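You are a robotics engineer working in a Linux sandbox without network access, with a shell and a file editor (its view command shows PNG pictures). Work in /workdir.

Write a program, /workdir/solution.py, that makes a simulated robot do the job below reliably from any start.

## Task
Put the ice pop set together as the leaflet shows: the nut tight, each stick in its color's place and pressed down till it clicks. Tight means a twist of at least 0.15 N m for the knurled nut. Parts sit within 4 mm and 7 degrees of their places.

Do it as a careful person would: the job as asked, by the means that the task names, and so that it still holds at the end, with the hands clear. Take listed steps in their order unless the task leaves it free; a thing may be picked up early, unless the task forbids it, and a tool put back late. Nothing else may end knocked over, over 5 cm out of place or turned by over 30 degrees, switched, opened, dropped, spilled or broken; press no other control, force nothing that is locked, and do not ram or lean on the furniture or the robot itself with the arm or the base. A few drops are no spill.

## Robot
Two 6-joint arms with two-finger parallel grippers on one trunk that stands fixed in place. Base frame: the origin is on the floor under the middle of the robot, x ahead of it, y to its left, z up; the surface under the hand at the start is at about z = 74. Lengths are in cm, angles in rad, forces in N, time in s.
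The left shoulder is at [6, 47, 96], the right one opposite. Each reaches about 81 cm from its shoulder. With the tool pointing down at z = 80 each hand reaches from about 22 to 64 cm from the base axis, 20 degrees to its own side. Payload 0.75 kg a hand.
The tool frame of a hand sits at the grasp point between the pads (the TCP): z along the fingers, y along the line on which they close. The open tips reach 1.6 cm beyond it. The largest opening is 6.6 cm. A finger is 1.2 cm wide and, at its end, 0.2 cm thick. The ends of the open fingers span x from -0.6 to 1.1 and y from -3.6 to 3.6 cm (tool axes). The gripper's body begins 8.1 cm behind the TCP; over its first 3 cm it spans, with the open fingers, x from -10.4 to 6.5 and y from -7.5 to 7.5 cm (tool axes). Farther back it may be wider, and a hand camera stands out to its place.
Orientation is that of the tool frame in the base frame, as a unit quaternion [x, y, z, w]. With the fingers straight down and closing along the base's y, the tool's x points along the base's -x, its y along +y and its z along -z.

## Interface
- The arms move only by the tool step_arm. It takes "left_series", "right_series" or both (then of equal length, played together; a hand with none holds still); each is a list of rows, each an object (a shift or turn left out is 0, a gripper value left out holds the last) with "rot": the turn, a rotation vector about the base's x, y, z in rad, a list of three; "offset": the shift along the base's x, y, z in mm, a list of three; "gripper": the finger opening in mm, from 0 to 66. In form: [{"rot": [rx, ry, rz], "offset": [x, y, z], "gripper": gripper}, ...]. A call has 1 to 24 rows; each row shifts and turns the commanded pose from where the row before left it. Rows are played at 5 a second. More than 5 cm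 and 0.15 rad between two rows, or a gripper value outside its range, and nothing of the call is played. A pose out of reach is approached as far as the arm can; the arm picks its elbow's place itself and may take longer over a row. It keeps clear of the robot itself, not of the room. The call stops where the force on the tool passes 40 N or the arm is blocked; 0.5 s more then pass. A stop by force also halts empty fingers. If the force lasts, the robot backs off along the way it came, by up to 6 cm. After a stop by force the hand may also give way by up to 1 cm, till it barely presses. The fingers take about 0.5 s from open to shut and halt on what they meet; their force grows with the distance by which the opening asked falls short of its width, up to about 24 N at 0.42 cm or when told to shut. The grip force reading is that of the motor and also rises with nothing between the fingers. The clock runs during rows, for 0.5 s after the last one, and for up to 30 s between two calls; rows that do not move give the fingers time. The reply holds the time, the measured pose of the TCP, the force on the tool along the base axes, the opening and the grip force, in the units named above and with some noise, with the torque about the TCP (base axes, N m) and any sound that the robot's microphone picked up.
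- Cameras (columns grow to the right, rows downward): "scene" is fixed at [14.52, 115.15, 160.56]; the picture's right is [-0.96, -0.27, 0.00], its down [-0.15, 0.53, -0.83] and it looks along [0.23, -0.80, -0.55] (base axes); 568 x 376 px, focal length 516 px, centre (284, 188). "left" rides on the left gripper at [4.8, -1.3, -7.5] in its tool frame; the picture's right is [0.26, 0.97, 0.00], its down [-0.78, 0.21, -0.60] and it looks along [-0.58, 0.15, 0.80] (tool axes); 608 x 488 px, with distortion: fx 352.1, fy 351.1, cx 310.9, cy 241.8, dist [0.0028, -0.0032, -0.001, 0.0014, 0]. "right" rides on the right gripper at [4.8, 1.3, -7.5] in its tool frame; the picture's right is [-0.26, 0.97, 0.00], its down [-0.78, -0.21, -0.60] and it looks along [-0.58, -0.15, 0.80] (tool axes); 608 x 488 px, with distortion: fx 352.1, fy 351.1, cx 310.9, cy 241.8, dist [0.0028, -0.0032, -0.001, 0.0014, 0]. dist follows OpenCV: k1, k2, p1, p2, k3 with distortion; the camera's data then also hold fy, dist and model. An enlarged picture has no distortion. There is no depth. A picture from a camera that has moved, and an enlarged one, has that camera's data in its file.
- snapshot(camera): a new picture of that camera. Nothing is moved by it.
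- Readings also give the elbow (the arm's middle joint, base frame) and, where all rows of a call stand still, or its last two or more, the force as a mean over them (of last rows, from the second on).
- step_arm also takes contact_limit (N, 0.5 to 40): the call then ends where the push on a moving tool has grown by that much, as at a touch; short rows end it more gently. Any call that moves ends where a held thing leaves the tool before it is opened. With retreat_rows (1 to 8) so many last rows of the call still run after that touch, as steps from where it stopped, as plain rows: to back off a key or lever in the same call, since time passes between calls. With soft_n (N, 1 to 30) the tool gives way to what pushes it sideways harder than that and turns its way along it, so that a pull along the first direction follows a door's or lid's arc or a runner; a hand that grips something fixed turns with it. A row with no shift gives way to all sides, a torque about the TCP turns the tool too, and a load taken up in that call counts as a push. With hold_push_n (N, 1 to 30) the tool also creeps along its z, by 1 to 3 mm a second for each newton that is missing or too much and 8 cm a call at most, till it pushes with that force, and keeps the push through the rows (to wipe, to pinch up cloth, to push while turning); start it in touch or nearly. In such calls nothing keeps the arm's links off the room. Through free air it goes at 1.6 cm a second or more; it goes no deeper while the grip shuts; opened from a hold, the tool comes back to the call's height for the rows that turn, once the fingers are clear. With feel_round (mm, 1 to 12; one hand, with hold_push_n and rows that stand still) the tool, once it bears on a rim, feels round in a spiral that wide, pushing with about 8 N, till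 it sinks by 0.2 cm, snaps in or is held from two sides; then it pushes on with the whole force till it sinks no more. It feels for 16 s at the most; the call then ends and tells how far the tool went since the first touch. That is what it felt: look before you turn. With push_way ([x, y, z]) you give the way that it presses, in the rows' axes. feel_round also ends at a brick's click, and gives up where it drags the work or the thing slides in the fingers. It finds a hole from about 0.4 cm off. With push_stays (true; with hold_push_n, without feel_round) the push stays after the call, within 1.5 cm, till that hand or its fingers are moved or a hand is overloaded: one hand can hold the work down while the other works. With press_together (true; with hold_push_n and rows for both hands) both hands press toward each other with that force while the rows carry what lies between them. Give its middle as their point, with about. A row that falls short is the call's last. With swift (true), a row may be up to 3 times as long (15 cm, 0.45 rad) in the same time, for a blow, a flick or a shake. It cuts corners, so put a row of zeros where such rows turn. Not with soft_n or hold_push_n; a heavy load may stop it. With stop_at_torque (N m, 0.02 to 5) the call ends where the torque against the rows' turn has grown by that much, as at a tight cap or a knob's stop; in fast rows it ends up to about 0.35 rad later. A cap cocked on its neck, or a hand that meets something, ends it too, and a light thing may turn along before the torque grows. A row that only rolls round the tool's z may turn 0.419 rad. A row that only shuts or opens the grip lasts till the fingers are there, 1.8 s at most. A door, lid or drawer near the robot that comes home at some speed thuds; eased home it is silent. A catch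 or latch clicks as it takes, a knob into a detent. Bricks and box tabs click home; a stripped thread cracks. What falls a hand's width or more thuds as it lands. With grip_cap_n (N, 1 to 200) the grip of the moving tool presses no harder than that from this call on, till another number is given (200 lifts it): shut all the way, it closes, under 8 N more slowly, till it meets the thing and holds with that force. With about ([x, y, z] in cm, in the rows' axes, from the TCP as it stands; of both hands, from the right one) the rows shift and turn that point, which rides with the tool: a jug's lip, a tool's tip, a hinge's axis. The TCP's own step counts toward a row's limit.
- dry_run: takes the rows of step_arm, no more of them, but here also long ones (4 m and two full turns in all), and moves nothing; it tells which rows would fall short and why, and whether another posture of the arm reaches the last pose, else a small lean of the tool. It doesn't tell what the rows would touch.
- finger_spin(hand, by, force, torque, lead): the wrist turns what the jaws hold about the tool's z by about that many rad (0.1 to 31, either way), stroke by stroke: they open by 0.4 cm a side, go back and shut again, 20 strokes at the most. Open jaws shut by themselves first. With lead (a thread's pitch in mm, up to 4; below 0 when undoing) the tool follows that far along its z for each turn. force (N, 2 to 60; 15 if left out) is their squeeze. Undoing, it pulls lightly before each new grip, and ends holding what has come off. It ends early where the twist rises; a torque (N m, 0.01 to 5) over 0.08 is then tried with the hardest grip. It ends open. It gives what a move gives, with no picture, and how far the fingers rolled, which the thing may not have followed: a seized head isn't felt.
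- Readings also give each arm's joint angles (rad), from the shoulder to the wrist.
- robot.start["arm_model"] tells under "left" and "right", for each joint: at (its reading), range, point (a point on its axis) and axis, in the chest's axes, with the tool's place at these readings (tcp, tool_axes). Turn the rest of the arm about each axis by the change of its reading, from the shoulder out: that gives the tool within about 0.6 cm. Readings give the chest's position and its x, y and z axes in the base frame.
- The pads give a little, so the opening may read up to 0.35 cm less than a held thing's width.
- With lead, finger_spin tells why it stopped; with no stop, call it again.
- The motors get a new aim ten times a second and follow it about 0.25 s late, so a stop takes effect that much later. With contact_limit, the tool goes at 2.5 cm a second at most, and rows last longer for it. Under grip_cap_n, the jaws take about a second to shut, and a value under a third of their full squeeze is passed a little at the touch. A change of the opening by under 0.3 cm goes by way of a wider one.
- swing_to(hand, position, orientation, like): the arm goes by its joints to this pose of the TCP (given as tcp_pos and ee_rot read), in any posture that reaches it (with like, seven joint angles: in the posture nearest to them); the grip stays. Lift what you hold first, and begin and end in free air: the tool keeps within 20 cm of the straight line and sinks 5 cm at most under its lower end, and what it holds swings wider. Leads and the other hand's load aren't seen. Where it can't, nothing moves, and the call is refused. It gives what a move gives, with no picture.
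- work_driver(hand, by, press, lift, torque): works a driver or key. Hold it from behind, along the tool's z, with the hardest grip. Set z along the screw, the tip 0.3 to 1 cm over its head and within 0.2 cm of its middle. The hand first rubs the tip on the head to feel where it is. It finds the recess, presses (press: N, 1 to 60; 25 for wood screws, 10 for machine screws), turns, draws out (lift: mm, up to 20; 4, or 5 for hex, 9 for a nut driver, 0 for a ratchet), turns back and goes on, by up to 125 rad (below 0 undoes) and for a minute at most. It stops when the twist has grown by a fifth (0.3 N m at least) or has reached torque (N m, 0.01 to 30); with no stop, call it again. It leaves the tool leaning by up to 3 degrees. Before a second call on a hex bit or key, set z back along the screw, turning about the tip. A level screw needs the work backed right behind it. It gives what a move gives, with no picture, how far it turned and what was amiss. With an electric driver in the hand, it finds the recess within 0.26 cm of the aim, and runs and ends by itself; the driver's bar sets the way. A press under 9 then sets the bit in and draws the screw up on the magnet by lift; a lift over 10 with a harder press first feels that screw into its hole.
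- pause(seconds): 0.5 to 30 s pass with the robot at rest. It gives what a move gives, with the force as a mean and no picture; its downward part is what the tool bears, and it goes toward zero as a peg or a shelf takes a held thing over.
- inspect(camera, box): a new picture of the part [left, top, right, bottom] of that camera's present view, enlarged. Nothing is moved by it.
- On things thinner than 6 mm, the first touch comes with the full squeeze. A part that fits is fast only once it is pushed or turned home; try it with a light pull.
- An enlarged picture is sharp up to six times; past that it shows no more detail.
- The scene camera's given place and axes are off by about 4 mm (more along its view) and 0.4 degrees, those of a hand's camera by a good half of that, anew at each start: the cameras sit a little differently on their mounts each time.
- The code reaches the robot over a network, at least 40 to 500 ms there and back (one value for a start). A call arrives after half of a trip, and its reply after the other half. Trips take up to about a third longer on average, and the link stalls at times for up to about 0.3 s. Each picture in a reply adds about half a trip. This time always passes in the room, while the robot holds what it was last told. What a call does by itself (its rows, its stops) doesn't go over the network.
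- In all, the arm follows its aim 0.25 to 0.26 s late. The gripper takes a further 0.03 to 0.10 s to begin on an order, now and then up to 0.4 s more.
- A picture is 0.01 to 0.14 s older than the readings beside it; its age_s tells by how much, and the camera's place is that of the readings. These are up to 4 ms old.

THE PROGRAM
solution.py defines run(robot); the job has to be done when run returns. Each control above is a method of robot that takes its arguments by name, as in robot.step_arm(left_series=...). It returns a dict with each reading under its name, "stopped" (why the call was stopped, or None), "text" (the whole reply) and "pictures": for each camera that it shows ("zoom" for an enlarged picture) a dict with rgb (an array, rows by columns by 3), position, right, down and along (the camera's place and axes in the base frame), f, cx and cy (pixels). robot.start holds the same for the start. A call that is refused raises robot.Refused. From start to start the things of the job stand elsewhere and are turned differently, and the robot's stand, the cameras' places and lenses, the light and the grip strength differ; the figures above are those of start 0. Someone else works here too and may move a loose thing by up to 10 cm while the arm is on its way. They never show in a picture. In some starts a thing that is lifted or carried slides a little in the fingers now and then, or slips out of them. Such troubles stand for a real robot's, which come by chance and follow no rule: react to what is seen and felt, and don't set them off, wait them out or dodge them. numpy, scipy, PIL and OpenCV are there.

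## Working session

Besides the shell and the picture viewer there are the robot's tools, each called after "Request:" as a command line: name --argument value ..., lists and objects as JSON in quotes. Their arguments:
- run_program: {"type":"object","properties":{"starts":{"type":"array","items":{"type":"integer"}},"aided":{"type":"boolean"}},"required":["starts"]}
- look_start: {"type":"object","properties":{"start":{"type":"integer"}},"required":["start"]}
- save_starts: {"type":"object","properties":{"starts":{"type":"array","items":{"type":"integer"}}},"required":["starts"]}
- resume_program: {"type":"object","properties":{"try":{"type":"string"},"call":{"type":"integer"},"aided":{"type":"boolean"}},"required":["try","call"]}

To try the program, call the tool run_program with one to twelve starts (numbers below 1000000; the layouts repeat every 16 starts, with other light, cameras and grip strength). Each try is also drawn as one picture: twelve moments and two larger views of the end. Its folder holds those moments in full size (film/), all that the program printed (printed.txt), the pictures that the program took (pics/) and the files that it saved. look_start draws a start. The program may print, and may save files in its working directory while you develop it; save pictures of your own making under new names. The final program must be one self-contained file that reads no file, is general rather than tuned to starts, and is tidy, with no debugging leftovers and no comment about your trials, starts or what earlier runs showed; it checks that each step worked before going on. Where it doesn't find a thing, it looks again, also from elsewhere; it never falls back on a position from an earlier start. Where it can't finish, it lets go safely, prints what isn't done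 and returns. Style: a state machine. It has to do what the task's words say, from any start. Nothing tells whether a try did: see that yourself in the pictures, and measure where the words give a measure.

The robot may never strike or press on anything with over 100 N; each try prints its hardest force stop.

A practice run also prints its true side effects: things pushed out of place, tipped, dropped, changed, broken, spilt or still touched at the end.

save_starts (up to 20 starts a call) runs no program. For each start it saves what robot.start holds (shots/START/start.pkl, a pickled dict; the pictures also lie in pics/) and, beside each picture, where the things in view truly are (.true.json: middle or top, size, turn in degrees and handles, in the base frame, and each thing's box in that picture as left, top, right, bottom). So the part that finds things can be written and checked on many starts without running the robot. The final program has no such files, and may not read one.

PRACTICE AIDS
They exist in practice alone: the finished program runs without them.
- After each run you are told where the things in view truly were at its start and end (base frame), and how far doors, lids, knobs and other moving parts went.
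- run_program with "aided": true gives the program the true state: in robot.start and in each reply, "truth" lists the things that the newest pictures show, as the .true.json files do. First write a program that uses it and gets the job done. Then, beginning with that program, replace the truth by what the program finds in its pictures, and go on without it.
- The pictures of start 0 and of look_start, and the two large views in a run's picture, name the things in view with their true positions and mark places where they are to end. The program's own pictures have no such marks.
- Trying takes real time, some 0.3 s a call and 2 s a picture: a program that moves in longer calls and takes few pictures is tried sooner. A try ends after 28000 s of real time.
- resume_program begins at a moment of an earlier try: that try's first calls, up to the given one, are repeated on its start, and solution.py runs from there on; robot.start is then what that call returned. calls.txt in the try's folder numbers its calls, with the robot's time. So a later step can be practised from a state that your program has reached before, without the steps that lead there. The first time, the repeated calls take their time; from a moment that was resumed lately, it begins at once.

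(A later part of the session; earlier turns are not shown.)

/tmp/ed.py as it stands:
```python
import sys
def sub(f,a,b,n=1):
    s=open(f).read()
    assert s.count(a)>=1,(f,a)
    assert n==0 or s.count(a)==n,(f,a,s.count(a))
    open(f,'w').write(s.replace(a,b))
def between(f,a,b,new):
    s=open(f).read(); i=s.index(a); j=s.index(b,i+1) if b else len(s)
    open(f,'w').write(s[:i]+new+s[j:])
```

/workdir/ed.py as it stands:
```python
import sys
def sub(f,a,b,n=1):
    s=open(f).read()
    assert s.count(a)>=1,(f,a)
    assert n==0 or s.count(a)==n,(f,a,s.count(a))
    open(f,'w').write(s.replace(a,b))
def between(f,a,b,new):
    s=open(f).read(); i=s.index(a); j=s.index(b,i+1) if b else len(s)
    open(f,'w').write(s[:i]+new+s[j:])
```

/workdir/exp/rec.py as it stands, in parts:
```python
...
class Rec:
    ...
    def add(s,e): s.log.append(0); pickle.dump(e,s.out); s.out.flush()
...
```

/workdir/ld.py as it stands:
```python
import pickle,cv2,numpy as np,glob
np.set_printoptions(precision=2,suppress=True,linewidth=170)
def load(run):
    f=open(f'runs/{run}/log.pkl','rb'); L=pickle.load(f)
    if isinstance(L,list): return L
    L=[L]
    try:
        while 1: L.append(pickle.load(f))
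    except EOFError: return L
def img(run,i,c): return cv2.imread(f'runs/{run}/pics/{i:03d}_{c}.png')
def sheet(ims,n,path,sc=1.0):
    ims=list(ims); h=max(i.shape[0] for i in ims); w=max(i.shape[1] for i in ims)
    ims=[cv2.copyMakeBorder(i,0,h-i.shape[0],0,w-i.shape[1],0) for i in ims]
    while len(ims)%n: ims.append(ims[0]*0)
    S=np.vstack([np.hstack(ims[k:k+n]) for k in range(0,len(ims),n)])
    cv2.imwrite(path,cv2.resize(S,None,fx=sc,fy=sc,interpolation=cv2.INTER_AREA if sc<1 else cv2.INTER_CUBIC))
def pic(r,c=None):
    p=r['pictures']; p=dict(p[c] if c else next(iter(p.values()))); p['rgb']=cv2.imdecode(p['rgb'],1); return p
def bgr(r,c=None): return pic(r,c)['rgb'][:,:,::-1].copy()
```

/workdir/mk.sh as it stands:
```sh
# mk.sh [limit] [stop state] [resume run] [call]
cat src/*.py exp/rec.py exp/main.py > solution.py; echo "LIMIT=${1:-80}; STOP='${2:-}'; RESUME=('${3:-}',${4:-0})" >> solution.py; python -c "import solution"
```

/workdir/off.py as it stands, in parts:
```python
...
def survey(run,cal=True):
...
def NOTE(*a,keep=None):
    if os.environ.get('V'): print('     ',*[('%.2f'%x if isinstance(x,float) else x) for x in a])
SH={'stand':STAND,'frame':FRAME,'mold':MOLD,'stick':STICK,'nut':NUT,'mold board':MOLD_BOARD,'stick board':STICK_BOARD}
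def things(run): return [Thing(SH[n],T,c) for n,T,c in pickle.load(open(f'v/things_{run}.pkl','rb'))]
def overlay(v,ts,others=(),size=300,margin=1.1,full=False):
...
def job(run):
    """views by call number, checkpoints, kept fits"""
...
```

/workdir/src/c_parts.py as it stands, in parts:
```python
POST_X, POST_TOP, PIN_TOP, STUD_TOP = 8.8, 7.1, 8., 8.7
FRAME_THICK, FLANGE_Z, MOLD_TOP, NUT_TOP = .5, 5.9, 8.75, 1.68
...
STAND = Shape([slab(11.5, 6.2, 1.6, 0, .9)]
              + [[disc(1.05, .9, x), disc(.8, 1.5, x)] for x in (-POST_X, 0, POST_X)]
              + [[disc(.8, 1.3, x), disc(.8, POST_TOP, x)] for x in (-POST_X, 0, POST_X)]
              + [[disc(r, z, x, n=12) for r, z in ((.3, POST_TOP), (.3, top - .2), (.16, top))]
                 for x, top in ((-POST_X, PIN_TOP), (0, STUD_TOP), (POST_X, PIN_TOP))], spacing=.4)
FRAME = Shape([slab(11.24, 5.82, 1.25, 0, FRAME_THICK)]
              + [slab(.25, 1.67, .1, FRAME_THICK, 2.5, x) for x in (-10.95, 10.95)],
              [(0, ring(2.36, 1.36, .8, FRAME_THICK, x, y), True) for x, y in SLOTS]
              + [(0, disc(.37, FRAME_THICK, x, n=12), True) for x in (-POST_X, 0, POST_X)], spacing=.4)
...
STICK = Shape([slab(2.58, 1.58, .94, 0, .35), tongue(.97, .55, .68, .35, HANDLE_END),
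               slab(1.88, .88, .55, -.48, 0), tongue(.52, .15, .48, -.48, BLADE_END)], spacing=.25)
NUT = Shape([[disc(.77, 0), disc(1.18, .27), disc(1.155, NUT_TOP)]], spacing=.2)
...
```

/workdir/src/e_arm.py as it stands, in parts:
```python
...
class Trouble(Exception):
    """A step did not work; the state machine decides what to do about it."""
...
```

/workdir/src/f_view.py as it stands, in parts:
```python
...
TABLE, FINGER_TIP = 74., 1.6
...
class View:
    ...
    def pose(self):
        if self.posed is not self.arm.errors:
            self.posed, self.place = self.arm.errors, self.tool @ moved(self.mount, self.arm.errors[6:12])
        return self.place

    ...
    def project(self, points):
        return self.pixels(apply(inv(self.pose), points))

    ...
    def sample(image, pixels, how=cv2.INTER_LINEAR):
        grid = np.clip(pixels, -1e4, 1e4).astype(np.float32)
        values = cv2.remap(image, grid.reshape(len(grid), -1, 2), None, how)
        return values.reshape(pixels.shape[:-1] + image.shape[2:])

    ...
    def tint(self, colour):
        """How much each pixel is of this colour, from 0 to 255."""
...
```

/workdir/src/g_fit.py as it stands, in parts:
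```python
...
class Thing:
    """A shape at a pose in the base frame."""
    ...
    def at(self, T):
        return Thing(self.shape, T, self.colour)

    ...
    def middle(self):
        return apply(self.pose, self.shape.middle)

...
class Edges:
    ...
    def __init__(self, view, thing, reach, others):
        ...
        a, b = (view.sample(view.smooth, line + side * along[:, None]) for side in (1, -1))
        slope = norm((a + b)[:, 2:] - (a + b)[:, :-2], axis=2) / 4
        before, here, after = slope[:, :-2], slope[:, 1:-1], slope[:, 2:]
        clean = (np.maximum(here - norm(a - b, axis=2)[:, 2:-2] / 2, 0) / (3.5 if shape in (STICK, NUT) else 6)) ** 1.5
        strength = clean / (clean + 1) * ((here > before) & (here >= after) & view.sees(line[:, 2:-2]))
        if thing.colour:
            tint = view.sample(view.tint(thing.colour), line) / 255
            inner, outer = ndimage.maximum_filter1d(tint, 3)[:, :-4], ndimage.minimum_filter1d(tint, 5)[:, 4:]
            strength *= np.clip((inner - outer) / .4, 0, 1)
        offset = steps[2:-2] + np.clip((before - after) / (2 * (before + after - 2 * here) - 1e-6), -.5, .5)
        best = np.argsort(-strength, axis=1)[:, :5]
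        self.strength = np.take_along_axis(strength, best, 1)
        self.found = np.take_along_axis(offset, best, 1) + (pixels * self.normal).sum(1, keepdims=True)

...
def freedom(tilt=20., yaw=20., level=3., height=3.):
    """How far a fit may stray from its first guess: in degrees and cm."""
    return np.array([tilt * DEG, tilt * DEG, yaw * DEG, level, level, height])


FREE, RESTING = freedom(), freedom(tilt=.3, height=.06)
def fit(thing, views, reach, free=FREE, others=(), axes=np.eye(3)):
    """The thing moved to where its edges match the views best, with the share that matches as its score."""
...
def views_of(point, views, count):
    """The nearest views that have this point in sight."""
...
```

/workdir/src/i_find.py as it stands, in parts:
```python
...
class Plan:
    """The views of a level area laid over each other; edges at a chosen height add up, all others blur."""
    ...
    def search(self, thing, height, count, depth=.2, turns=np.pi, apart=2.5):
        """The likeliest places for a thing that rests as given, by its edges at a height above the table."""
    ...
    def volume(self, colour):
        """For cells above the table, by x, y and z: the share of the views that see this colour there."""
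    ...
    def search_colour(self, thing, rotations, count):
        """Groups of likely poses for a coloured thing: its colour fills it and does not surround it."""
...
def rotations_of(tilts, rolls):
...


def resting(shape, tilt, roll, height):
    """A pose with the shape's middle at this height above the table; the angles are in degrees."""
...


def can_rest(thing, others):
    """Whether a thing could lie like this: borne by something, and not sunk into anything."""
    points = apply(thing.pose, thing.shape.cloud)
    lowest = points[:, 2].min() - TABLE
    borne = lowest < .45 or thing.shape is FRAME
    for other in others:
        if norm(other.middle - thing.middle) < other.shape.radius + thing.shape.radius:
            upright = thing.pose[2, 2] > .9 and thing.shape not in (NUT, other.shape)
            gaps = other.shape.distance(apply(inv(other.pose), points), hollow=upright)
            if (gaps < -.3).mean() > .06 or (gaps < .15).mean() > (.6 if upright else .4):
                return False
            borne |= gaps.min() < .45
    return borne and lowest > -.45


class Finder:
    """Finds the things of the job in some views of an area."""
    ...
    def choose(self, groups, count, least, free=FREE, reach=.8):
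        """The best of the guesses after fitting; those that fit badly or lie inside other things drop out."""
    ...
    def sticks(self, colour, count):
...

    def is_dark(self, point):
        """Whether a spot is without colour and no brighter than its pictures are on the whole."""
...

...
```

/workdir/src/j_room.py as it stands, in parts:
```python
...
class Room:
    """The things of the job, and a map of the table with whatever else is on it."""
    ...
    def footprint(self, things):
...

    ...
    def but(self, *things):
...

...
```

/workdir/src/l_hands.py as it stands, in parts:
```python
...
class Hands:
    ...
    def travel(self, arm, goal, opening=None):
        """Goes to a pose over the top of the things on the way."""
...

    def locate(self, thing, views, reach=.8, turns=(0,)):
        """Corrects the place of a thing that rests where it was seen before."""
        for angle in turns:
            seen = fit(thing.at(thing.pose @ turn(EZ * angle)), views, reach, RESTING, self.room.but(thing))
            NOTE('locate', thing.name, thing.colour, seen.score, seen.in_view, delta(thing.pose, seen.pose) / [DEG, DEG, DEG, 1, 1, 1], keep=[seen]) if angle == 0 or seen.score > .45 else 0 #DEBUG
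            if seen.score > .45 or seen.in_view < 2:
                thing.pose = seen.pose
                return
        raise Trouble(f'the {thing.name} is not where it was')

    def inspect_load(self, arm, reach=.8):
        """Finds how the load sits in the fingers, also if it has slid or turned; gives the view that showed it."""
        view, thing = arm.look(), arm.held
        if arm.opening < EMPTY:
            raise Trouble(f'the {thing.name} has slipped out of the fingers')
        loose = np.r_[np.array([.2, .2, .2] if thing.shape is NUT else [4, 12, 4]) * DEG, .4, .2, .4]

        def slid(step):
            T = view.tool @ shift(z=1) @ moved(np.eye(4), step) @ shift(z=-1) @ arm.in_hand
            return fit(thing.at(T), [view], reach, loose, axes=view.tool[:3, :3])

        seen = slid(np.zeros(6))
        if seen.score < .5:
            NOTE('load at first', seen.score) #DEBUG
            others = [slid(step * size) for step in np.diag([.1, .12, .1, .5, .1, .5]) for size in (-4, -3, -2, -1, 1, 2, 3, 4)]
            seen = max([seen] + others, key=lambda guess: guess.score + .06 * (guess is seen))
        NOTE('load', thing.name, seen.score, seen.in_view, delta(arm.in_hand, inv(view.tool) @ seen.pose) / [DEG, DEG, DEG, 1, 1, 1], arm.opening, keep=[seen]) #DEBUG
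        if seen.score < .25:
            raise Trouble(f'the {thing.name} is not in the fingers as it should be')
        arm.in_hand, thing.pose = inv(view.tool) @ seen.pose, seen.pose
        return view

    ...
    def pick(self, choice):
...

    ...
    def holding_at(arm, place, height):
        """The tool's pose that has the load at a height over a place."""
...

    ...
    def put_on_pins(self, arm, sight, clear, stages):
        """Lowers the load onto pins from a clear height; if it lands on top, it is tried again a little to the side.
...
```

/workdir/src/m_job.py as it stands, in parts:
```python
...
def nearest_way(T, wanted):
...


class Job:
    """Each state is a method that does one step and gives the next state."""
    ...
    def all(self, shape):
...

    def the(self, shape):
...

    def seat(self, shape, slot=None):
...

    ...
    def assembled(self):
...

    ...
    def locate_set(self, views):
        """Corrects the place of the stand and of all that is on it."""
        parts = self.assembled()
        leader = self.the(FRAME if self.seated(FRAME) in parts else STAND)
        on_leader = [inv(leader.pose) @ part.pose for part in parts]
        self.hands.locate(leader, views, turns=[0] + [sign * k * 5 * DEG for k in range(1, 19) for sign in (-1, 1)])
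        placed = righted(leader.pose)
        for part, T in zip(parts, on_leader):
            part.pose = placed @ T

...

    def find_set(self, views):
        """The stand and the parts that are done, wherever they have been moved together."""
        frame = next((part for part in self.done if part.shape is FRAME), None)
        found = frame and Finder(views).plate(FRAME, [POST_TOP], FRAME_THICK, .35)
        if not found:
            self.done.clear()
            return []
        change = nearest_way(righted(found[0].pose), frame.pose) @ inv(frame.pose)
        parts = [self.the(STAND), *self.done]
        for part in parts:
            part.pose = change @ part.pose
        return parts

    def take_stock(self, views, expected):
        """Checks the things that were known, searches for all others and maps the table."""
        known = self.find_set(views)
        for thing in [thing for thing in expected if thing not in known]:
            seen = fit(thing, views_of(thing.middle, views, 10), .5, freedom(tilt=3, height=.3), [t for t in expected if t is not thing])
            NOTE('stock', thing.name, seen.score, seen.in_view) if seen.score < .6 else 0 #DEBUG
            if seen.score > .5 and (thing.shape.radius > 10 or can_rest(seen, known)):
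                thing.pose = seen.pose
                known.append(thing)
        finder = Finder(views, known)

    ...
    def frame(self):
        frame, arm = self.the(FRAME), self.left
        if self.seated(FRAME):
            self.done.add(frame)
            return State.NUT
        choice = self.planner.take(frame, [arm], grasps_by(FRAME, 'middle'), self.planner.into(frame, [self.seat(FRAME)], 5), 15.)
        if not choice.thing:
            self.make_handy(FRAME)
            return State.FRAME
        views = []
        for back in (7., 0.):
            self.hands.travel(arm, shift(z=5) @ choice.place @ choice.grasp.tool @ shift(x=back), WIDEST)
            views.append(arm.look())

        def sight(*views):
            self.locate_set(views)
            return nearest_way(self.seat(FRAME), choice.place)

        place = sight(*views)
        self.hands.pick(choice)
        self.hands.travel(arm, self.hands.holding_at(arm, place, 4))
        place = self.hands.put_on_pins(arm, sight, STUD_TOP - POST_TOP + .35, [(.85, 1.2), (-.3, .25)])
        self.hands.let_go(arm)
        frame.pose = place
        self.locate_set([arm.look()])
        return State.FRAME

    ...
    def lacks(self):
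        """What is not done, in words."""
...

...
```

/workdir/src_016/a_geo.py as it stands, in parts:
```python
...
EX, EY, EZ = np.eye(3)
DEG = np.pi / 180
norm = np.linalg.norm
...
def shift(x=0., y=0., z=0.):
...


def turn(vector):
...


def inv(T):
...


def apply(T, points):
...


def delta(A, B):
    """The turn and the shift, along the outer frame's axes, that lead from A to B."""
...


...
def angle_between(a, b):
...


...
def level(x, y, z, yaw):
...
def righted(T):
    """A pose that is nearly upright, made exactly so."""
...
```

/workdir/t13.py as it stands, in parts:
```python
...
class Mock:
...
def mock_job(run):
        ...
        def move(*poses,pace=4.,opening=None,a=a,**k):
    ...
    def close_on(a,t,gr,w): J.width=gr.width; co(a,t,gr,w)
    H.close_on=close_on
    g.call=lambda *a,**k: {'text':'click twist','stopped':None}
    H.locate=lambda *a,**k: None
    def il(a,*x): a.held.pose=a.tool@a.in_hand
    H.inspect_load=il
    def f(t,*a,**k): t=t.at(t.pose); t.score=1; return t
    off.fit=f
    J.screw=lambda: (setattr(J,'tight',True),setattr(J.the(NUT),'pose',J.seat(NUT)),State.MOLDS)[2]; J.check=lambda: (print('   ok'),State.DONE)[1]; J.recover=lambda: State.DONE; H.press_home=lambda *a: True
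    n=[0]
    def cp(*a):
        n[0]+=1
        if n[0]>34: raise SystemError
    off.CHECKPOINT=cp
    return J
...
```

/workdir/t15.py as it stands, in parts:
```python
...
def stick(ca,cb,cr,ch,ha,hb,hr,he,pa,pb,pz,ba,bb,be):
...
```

```bash
cd /workdir && export OMP_NUM_THREADS=1 && python - <<'E'
from ed import *
f='src/l_hands.py'
between(f,"    def locate(self","    def inspect_load",'''    def locate(self, thing, views, reach=.8, free=RESTING, turns=()):
        """Corrects the place of a thing that rests where it was seen before; it may have turned by one of these angles."""
        for angle in (0, *turns):
            seen = fit(thing.at(thing.pose @ turn(EZ * angle)), views, reach, free, self.room.but(thing))
            NOTE('locate', thing.name, thing.colour, seen.score, seen.in_view, delta(thing.pose, seen.pose) / [DEG, DEG, DEG, 1, 1, 1], keep=[seen]) if angle == 0 or seen.score > .55 else 0 #DEBUG
            if (seen.score > .55 and seen.in_view > 15) if angle else (seen.score > .45 or seen.in_view < 2):
                thing.pose = seen.pose
                return
        raise Trouble(f'the {thing.name} is not where it was')

''')
f='src/m_job.py'
sub(f,"turns=[0] + [sign","turns=[sign")
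between(f,"        def sight(*views):","        place = self.hands.put_on_pins(arm, sight,",'''        def sight(view):
            self.hands.locate(self.the(STAND), [view], .5, freedom(.1, .15, .3, .02))
            return nearest_way(self.seat(FRAME), choice.place)

        self.locate_set(views)
        self.hands.pick(choice)
        self.hands.travel(arm, self.hands.holding_at(arm, nearest_way(self.seat(FRAME), choice.place), 4))
''')
between(f,"    def find_set(","    def take_stock(",'''    def find_set(self, views):
        """The stand and the parts that are done, wherever they have been moved together."""
        frame, parts = self.the(FRAME), [self.the(STAND), *self.done]
        on_frame = [inv(frame.pose) @ part.pose for part in parts]

        def fitted(guess):
            T = nearest_way(guess.pose, frame.pose)
            riders = [part.at(T @ on) for part, on in zip(parts, on_frame) if part is not frame]
            return fit(frame.at(T), views_of(guess.middle, views, 10), .8, freedom(tilt=.3, height=.2), riders)

        guesses = [frame] + Plan(views).search(frame.at(shift(z=TABLE + POST_TOP)), POST_TOP + FRAME_THICK, 4)
        seen = max(map(fitted, guesses), key=lambda thing: thing.score)
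        NOTE('set', seen.score, delta(frame.pose, seen.pose) / [DEG, DEG, DEG, 1, 1, 1]) #DEBUG
        if seen.score < .5:
            self.done.clear()
            return []
        for part, on in zip(parts, on_frame):
            part.pose = righted(seen.pose) @ on
        return parts

''')
sub(f,"known = self.find_set(views)","known = self.find_set(views) if self.done else []")
sub('t13.py',"setattr(J,'tight',True)","J.done.add(J.the(NUT))")
sub('t13.py',"H.press_home=lambda *a: True","H.press_home=lambda *a: setattr(g,'snaps',g.snaps+1); H.put_on_pins=lambda a,sight,*x: (a.move(H.holding_at(a,sight(None),0)),sight(None))[1]; import traceback; off.traceback=traceback")
E
cat > t28.py <<'E'
# replay take_stock on the last survey of a run
import off; from off import *
os.environ['V']='1'
def note(*a,keep=None):
    if a[0]!='found' or a[3]>.4: print('     ',*[('%.2f'%x if isinstance(x,float) else x) for x in a])
off.NOTE=note
for s,mv in ((0,level(4,-5,0,.0)),(4,np.eye(4)),(7,np.eye(4)),(2,np.eye(4))):
    g,V,P,K=job(f'016_start{s}'); J=Job.__new__(Job); J.rig=g; J.left,J.right=g.arms
    p=P[max(k for k in P if P[k]['state'] in ('CHECK','SCREW'))]
    J.room=Room.__new__(Room); J.room.things=[Thing(SH[n],T,c) for n,T,c in p['things']]
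    J.done=set(J.assembled()[1:]) if s==0 else {J.the(FRAME)}
    for t in J.assembled(): t.pose=mv@t.pose
    t0=time.time(); print(s,len(J.done)); J.take_stock([V[i] for i in V.calls[-38:]],J.room.things)
    print(time.time()-t0,J.lacks(),[(t.middle,t.pose[:3,2]) for t in J.all(NUT)],__import__('resource').getrusage(0).ru_maxrss>>10)
E
(python t28.py > v/o3 2>&1 &  timeout 550 python t13.py 1 3 6 9 10 11 14 15 > v/o1 2>&1; wait); cat v/o3; grep "start\|TROUBLE\|ok\|LOOP\|near\|NEAR" v/o1
```

```text
0 14
      set 0.60 [-0.43 -0.1   0.19 -4.01  4.99 -0.09]
      things 17
5.740209102630615 [] [(array([43.37, 64.95, 82.46]), array([0., 0., 1.]))] 514
4 1
      set 0.70 [ 0.06  0.12  0.11  0.16 -0.86 -0.04]
      stock stick 0.50 212.31
      stock nut 0.20 46.37
      found nut None 0.59 43.60 [40.3  66.74 82.55]
      things 17
19.870312690734863 ['the nut is not tight', '6 of the molds not in the frame', '6 of the sticks not pressed home'] [(array([40.3 , 66.74, 82.55]), array([-0.04, -0.11,  0.99]))] 766
7 1
      set 0.74 [ 0.07 -0.03  0.07  0.01  0.06 -0.1 ]
      stock nut 0.14 45.75
      stock mold 0.59 291.42
      found nut None 0.52 46.36 [36.32 68.59 82.7 ]
      things 17
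17.16086435317993 ['the nut is not tight', '6 of the molds not in the frame', '6 of the sticks not pressed home'] [(array([36.32, 68.59, 82.7 ]), array([ 0.1 , -0.08,  0.99]))] 876
2 1
      set 0.81 [ 0.04  0.04 -0.   -0.01  0.03  0.06]
      stock nut 0.14 52.85
      things 16
23.334408044815063 ['the nut is not tight', '6 of the molds not in the frame', '6 of the sticks not pressed home'] [] 969
start 1
   ok
start 3
   ok
start 6
   ok
start 9
   ok
start 10
   ok
start 11
      HANDS NEAR 2.3
   ok
start 14
   ok
start 15
   ok
```

```bash
cd /workdir && export OMP_NUM_THREADS=1 && python - <<'E'
from ed import *
f='src/i_find.py'
between(f,"    def nut(self, floor):",None,'''    def nut(self, floor):
        """The nut, either way up, leaning or on its side, at this height above the table."""
        groups = []
        for tilt, z, top, depth, turns in ((0, .85, NUT_TOP, .2, .01), (90, 1.15, 1.5, 1., np.pi)):
            places = self.fine.search(Thing(NUT, resting(NUT, tilt, 0, floor + z)), floor + top, 60, depth, turns, 1.5)
            groups += [[guess] for guess in places
                       if self.is_dark(guess.middle) and can_rest(guess.at(shift(z=.3) @ guess.pose), self.known)][:8]
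        for nut in self.choose(groups, 1, .45, freedom(tilt=5, height=.5)):
            views, others = views_of(nut.middle, self.views, 8), self.known[:-1]
            for R in rotations_of((45, 90), [0])[np.arange(48) % 6 < 2]:
                seen = fit(nut.at(pose(R, nut.middle) @ pose(None, -NUT.middle)), views, .6, FREE, others)
                if seen.score > nut.score + .06 and abs(seen.pose[:3, 2] @ nut.pose[:3, 2]) < .97 and can_rest(seen, others):
                    nut.pose, nut.score = seen.pose, seen.score
            nut.pose = min(nut, nut.at(nut.pose @ shift(z=NUT_TOP) @ turn(EX * np.pi)), key=self.hole_shade).pose


''')
E
cat > t29.py <<'E'
# take_stock on the recorded surveys, against the stored things
import off; from off import *
for s in map(int,sys.argv[1:]):
    run=f'01{int(s>7)}_start{s}'; g,V,T=survey(run); J=Job.__new__(Job); J.rig=g; J.left,J.right=g.arms; J.done=set()
    t0=time.time(); J.take_stock(V,[]); bad=[]
    for t in things(run):
        m=min([u for u in J.room.things if u.shape is t.shape and u.colour==t.colour],key=lambda u:norm(u.middle-t.middle),default=None)
        if m is None or norm(m.middle-t.middle)>.3 or m.pose[:3,2]@t.pose[:3,2]<.99: bad.append((t.name,t.middle,m and (m.middle,m.pose[:3,2],m.score)))
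    print(s,len(J.room.things),'%.0fs'%(time.time()-t0),bad,__import__('resource').getrusage(0).ru_maxrss>>10,flush=True)
E
(sed -i 's/for s,mv in ((0,level(4,-5,0,.0)),(4,np.eye(4)),(7,np.eye(4)),(2,np.eye(4)))/for s,mv in ((4,np.eye(4)),(7,np.eye(4)))/' t28.py; (python t28.py | tail -12; python t29.py 0 1 2 3 4 5 6) > v/o3 2>&1 &  timeout 550 python t29.py 7 8 9 10 11 12 13 14 15 > v/o1 2>&1; wait); cat v/o3 v/o1
```

```text
      stock stick 0.50 212.31
      stock nut 0.20 46.37
      found nut None 0.80 33.22 [40.26 66.61 82.77]
      things 17
15.56963562965393 ['the nut is not tight', '6 of the molds not in the frame', '6 of the sticks not pressed home'] [(array([40.26, 66.61, 82.77]), array([ 0.24,  0.97, -0.02]))] 643
7 1
      set 0.74 [ 0.07 -0.03  0.07  0.01  0.06 -0.1 ]
      stock nut 0.14 45.75
      stock mold 0.59 291.42
      found nut None 0.57 35.05 [36.16 68.45 83.  ]
      things 17
16.839089393615723 ['the nut is not tight', '6 of the molds not in the frame', '6 of the sticks not pressed home'] [(array([36.27, 68.41, 83.1 ]), array([ 0.17, -0.93,  0.32]))] 795
0 17 32s [] 503
1 15 61s [('mold', array([39.91,  6.76, 78.82]), (array([33.52,  4.62, 78.38]), array([-0.01, -0.  ,  1.  ]), np.float64(0.7718884330540102))), ('mold', array([39.88, 13.96, 78.81]), (array([33.49, 17.53, 78.36]), array([-0.  , -0.01,  1.  ]), np.float64(0.703484673370595)))] 524
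2 17 27s [] 524
3 16 64s [('mold', array([42.12, 27.94, 78.81]), (array([27.88, 27.18, 78.37]), array([0., 0., 1.]), np.float64(0.695080483576493)))] 525
4 17 32s [] 525
5 15 69s [('mold', array([40.6 , 26.56, 78.81]), (array([42.43, 38.14, 78.4 ]), array([0., 0., 1.]), np.float64(0.6365624342175629))), ('mold board', array([44.65, 19.37, 75.32]), None)] 528
6 16 65s [('mold', array([44.45, 22.81, 78.83]), (array([28.82, 16.65, 78.36]), array([ 0., -0.,  1.]), np.float64(0.6909137221054323)))] 528
7 16 69s [('mold', array([40.31, 34.22, 78.82]), (array([28.25, 38.05, 78.37]), array([-0.,  0.,  1.]), np.float64(0.610689975431855)))] 518
8 16 38s [('stick', array([ 44.99, -41.07,  75.84]), (array([ 67.84, -20.85,  76.66]), array([ 0.71, -0.57, -0.43]), np.float64(0.7375459569416822)))] 518
9 16 61s [('mold', array([47.59, 32.04, 78.83]), (array([39.17, 42.5 , 75.49]), array([0.02, 1.  , 0.08]), np.float64(0.670596424273808)))] 518
10 16 65s [('mold', array([40.88, 35.32, 78.81]), (array([41.27, 49.23, 78.45]), array([-0., -0.,  1.]), np.float64(0.6389928558276204)))] 525
11 16 72s [('mold', array([40.02, 27.15, 78.76]), (array([31.91, 18.93, 78.32]), array([-0., -0.,  1.]), np.float64(0.7035078121908693)))] 528
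12 17 38s [] 528
13 15 64s [('mold', array([34.52, 34.1 , 78.77]), (array([28.32, 39.13, 78.32]), array([-0.  , -0.01,  1.  ]), np.float64(0.658237538143322))), ('mold', array([40.5 , 34.04, 78.81]), (array([28.32, 39.13, 78.32]), array([-0.  , -0.01,  1.  ]), np.float64(0.658237538143322)))] 529
14 17 28s [] 529
15 17 27s [] 529
```

```bash
cd /workdir && export OMP_NUM_THREADS=1 && (V=1 python t29.py 6 | grep -v " 0\.[0-3][0-9] " | head -24 & V=1 python t29.py 8 | grep stick; wait); cat t6.py | head -30; grep "found mold" runs/016_start13/trace.txt | head -14
```

```text
      found stick board None 0.74 1364.68 [ 48.   -22.39  77.22]
      found stick blue 0.83 188.80 [ 43.36 -24.44  77.18]
      found stick blue 0.73 191.64 [ 64.56 -34.33  75.72]
      found stick pink 0.74 226.51 [60.97 -1.57 76.69]
      found stick pink 0.72 218.18 [ 37.58 -31.16  76.76]
      found stick purple 0.74 182.56 [ 67.84 -20.85  76.66]
8 16 43s [('stick', array([ 44.99, -41.07,  75.84]), (array([ 67.84, -20.85,  76.66]), array([ 0.71, -0.57, -0.43]), np.float64(0.7375459569416822)))] 509
      found stand None 0.76 1089.56 [47.63 -4.   78.35]
      found frame None 0.87 1498.16 [55.24 22.65 77.19]
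      found mold None 0.76 457.50 [34.25  5.49 78.36]
      found mold None 0.73 343.94 [ 31.41 -13.61  78.33]
      found mold None 0.71 278.26 [32.09 39.4  78.41]
      found mold None 0.69 421.61 [28.82 16.65 78.36]
      found mold None 0.69 355.18 [39.55 42.72 78.43]
      found mold board None 0.59 1547.18 [48.45 22.75 75.38]
      found stick board None 0.67 1298.39 [ 44.1  -32.57  77.2 ]
      found stick blue 0.78 205.25 [ 29.85 -24.17  76.64]
      found stick blue 0.69 154.59 [ 44.74 -45.36  76.69]
      found stick pink 0.80 159.99 [ 51.52 -21.51  80.4 ]
      found stick pink 0.73 223.32 [ 37.86 -31.35  76.25]
      found stick purple 0.69 224.40 [ 58.5  -24.3   75.77]
      found stick purple 0.67 245.28 [ 60.   -39.64  75.73]
      found nut None 0.80 92.49 [ 29.6  -31.12  74.73]
      things 16
6 16 68s [('mold', array([44.45, 22.81, 78.83]), (array([28.82, 16.65, 78.36]), array([ 0., -0.,  1.]), np.float64(0.6909137221054323)))] 519
from t4 import *
import off
for run in sys.argv[1:]:
    g,V,truth=survey(run); F=Finder(V); print(run); t0=time.process_time(); S=[]
    off.NOTE=lambda *a: S.append(a[2])
    def rep(l):
        print('  %.0fs'%(time.process_time()-t0),l[0].name if l else '-',np.array(S),'; '.join(err(f,{'mold':'pop mold','stick':'pop stick','stand':'pop stand','mold board':'mold dry','stick board':'stick dry'}.get(f.name,f.name),truth) for f in l[-2:])); S.clear(); return l
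    F.stand(); F.frame(); m=F.upright_molds(6); S.clear(); rep(F.boards())
    for c in('pink','purple','blue'): rep(F.sticks(c,2))
    rep(F.nut())
    if len(m)<6: rep(F.lying_molds(6-len(m)))
    pickle.dump([(t.name,t.pose,t.colour) for t in F.known],open(f'v/things_{run}.pkl','wb'))
[84] found mold 0.69 430.28 [59.44  9.88 78.  ]
[84] found mold 0.68 360.43 [28.35 23.63 78.19]
[84] found mold 0.67 302.48 [34.39 34.07 78.67]
[84] found mold 0.66 228.67 [28.16 39.14 78.17]
[84] found mold 0.60 390.36 [40.39 34.02 78.66]
[84] found mold 0.59 188.56 [34.54 51.14 78.22]
[84] found mold 0.69 439.17 [59.58  9.92 78.41]
[84] found mold 0.67 383.47 [28.48 23.65 78.32]
[84] found mold 0.66 228.47 [28.3  39.17 78.33]
[84] found mold 0.61 207.85 [34.66 51.17 78.42]
[84] found mold 0.27 407.46 [69.63 -2.89 78.22]
[84] found mold board 0.56 1566.91 [44.52 34.06 75.4 ]
[84] found mold 0.28 315.63 [57.99 27.38 75.81]
[281] found mold 0.72 278.58 [34.51 34.1  78.86]
```

```bash
cd /workdir && export OMP_NUM_THREADS=1 && python - <<'E'
from ed import *
sub('src/i_find.py',"borne = lowest < .45 or thing.shape is FRAME","borne = lowest < .85 or thing.shape is FRAME")
E
grep "found stick purple" runs/016_start8/trace.txt | head -3
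cat > t30.py <<'E'
import off; from off import *
run='011_start8'; g,V,T=survey(run); th=things(run); K=[t for t in th if t.colour!='purple']; Room(V,K); F=Finder(V,K)
rotations = rotations_of((0, 20, 68, 80, 92, 104, 115, 128), (0, 45, 90, 135))
for gr in F.coarse.search_colour(Thing(STICK,None,'purple'),rotations,10):
    fs=[fit(x,views_of(x.middle,V,5),.8,FREE,K) for x in gr]; print(gr[0].middle,[round(f.score,2) for f in fs])
t=[t for t in th if t.colour=='purple' and t.middle[0]<50][0]; vs=views_of(t.middle,V,10); f=fit(t,vs,.5,FREE,K); print(f.score,can_rest(f,K))
sheet([overlay(v,[f],K,size=280) for v in vs[:5]]+[cv2.resize(cv2.cvtColor(v.tint('purple'),cv2.COLOR_GRAY2BGR),(280,225)) for v in vs[:5]],5,'v/a.png')
E
python t30.py
```

```text
[84] found stick purple 0.74 182.57 [ 67.87 -20.88  76.7 ]
[ 67.97 -20.97  76.35] [np.float64(0.72), np.float64(0.4), np.float64(0.17)]
[ 36.8 -45.   75.2] [np.float64(0.12), np.float64(0.13), np.float64(0.08)]
[ 38.5 -57.7  75.2] [np.float64(0.13), np.float64(0.13), np.float64(0.11)]
[ 69.93 -21.43  75.2 ] [np.float64(0.14), np.float64(0.16), np.float64(0.14)]
[71.33 63.5  75.03] [np.float64(0.09), np.float64(0.1), np.float64(0.14)]
[ 67.54 -21.04  77.19] [np.float64(0.4), np.float64(0.35), np.float64(0.72)]
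[ 47.1 -43.8  75.2] [np.float64(0.14), np.float64(0.13), np.float64(0.08)]
[ 44.12 -42.15  76.35] [np.float64(0.13), np.float64(0.15), np.float64(0.51)]
[ 49.   -46.75  76.35] [np.float64(0.15), np.float64(0.11), np.float64(0.09)]
[ 36.93 -55.93  75.2 ] [np.float64(0.08), np.float64(0.04), np.float64(0.09)]
0.47667049432350567 True
```

View /workdir/v/a.png

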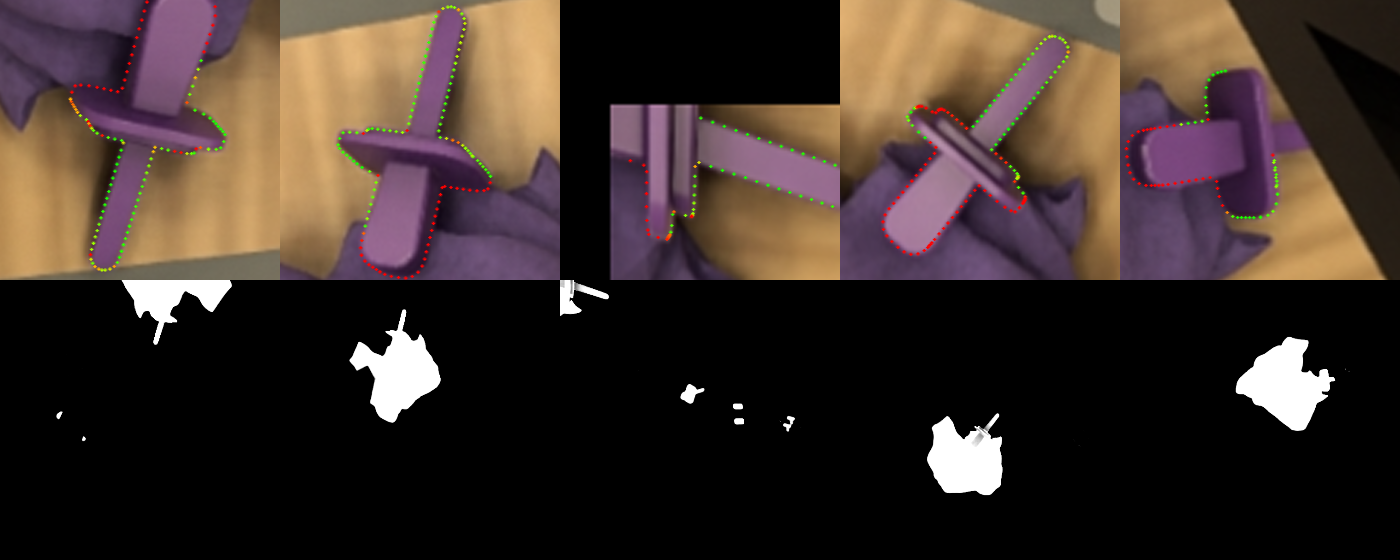

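```bash
cd /workdir && export OMP_NUM_THREADS=1 && python - <<'E'
from ed import *
sub('src/g_fit.py',"strength *= np.clip((inner - outer) / .4, 0, 1)","strength *= np.clip((inner - outer) / .4, .4 * inner, 1)")
E
cat > t30.py <<'E'
import off; from off import *
for s in map(int,sys.argv[1:]):
  run=f'01{int(s>7)}_start{s}'; g,V,T=survey(run); th=things(run); K=[t for t in th if t.colour!='purple']; Room(V,K); F=Finder(V,K); t0=time.time()
  vol=F.coarse.volume('purple')
  def filled(t):
      c=np.round((apply(t.pose,np.outer([-4.5,-3,-1.5,0,1.5,3],EZ))-[*F.coarse.corner,TABLE])/.5).astype(int)
      return ndimage.maximum_filter(vol,3)[tuple(np.clip(c,0,np.array(vol.shape)-1).T)].mean() if 0 else VM[tuple(np.clip(c,0,np.array(vol.shape)-1).T)].mean()
  VM=ndimage.maximum_filter(vol,3)
  print(s,[(t.middle,round(angle_between(t.pose[:3,2],EZ)/DEG)) for t in th if t.colour=='purple'])
  for tilt,roll in ((105,90),(115,0),(77,90),(68,0)):
    T0=resting(STICK,tilt,roll,0); T0=shift(z=TABLE-apply(T0,STICK.point)[:,2].min())@T0; t=Thing(STICK,T0,'purple')
    for k,x in enumerate(F.fine.search(t,round(t.middle[2]-TABLE,1),60,3.,2*np.pi,1.5)):
        if filled(x)>.5:
            f=fit(x,views_of(x.middle,V,5),.8,FREE,K); print('  ',tilt,k,'%.2f %.2f'%(filled(x),f.score),f.middle)
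  print(time.time()-t0)
E
(python t30.py 8 > v/o1 & python t30.py 6 > v/o2; wait); cat v/o1 v/o2
```

```text
8 [(array([ 67.85, -20.85,  76.65]), 115), (array([ 44.99, -41.07,  75.84]), 70)]
   105 4 0.82 0.58 [ 45.01 -41.05  75.86]
   77 9 0.94 0.60 [ 45.01 -41.05  75.86]
   77 52 0.61 0.06 [ 37.89 -43.19  75.64]
9.487510204315186
6 [(array([ 58.5 , -24.31,  75.76]), 106), (array([ 60.  , -39.64,  75.71]), 106)]
   105 0 0.92 0.69 [ 60.   -39.63  75.75]
   105 2 0.95 0.70 [ 58.5  -24.3   75.77]
   105 12 0.88 0.21 [ 60.08 -41.02  75.53]
   105 39 0.85 0.20 [ 58.31 -25.75  75.15]
   115 6 0.84 0.44 [ 58.83 -24.33  75.37]
   115 8 0.88 0.15 [ 59.35 -39.31  75.32]
   115 29 0.83 0.45 [ 58.37 -24.32  76.01]
   115 35 0.73 0.41 [ 60.12 -39.59  75.61]
   77 0 0.87 0.69 [ 60.   -39.63  75.75]
   77 2 0.89 0.70 [ 58.5  -24.3   75.77]
   68 10 0.72 0.13 [ 60.77 -40.45  75.84]
   68 13 0.93 0.24 [ 59.4  -39.95  76.04]
   68 24 0.84 0.22 [ 58.7  -25.45  75.57]
   68 33 0.88 0.22 [ 57.99 -24.35  76.31]
   68 53 0.54 0.12 [ 61.37 -20.89  75.96]
9.960519075393677
```

```bash
cd /workdir && export OMP_NUM_THREADS=1 && python - <<'E'
from ed import *
f='src/i_find.py'
between(f,"    def sticks(self","    def is_dark(",'''    def sticks(self, colour, count):
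        """Sticks are found by their colour or, beside something of the same colour, by their edges."""
        rotations = rotations_of((0, 20, 45, 68, 80, 92, 104, 115, 128), (0, 45, 90, 135))
        groups = self.coarse.search_colour(Thing(STICK, None, colour), rotations, count + 4)
        count -= len(self.choose(groups, count, .62))
        if count:
            for tilt, roll, z in ((105, 90, 1.8), (115, 0, 2.7), (77, 90, 1.8), (68, 0, 2.7)):
                places = self.fine.search(Thing(STICK, resting(STICK, tilt, roll, z), colour), z, 60, 3., 2 * np.pi, 1.5)
                groups += [[guess] for guess in places if self.is_tinted(guess)]
            self.choose(groups, count, .45)

    def is_tinted(self, stick):
        axis = apply(stick.pose, np.outer(np.arange(-2, 4), EZ))
        shares = [v.sample(v.tint(stick.colour), v.project(axis)).mean() / 255 for v in views_of(stick.middle, self.views, 6)]
        return np.median(shares or [0]) > .5

''')
E
(python t29.py 0 1 2 3 4 5 6 7 > v/o3 2>&1 &  timeout 550 python t29.py 8 9 10 11 12 13 14 15 > v/o1 2>&1; wait); cat v/o3 v/o1; sh mk.sh 90
```

```text
0 17 30s [] 503
1 17 29s [] 503
2 17 31s [] 503
3 17 42s [] 512
4 17 43s [] 512
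5 17 37s [] 512
6 17 29s [] 512
7 17 38s [] 512
8 17 49s [] 510
9 17 42s [] 510
10 17 30s [] 510
11 17 32s [] 510
12 17 42s [] 510
13 17 29s [] 510
14 17 29s [] 510
15 17 35s [] 514
```

```bash
cd /workdir && export OMP_NUM_THREADS=1 && python - <<'E'
from ed import *
between('src/j_room.py',"        self.height = np.minimum(","    def footprint(","""        self.height = np.minimum(2.5 * self.CELL * ndimage.distance_transform_edt(other), tallest)
        levels = np.arange(0, 32, self.CELL, dtype=np.float32)
        aside = np.dstack([cv2.distanceTransform(np.uint8(self.height <= z), cv2.DIST_L2, 0) * self.CELL for z in levels])
        gaps = np.dstack([np.hypot(aside[..., :k + 1].clip(0, 99), levels[k::-1]).min(2) for k in range(len(levels))])
        self.gaps = gaps - .2 - (gaps == 0)

""")
E
python t29.py 3; sh mk.sh 90; (for i in $(seq 1 400); do free -m | awk '/Mem/{print $3}'; sleep 10; done > v/mem.txt 2>&1 &)
```

```text
3 17 42s [] 399
```

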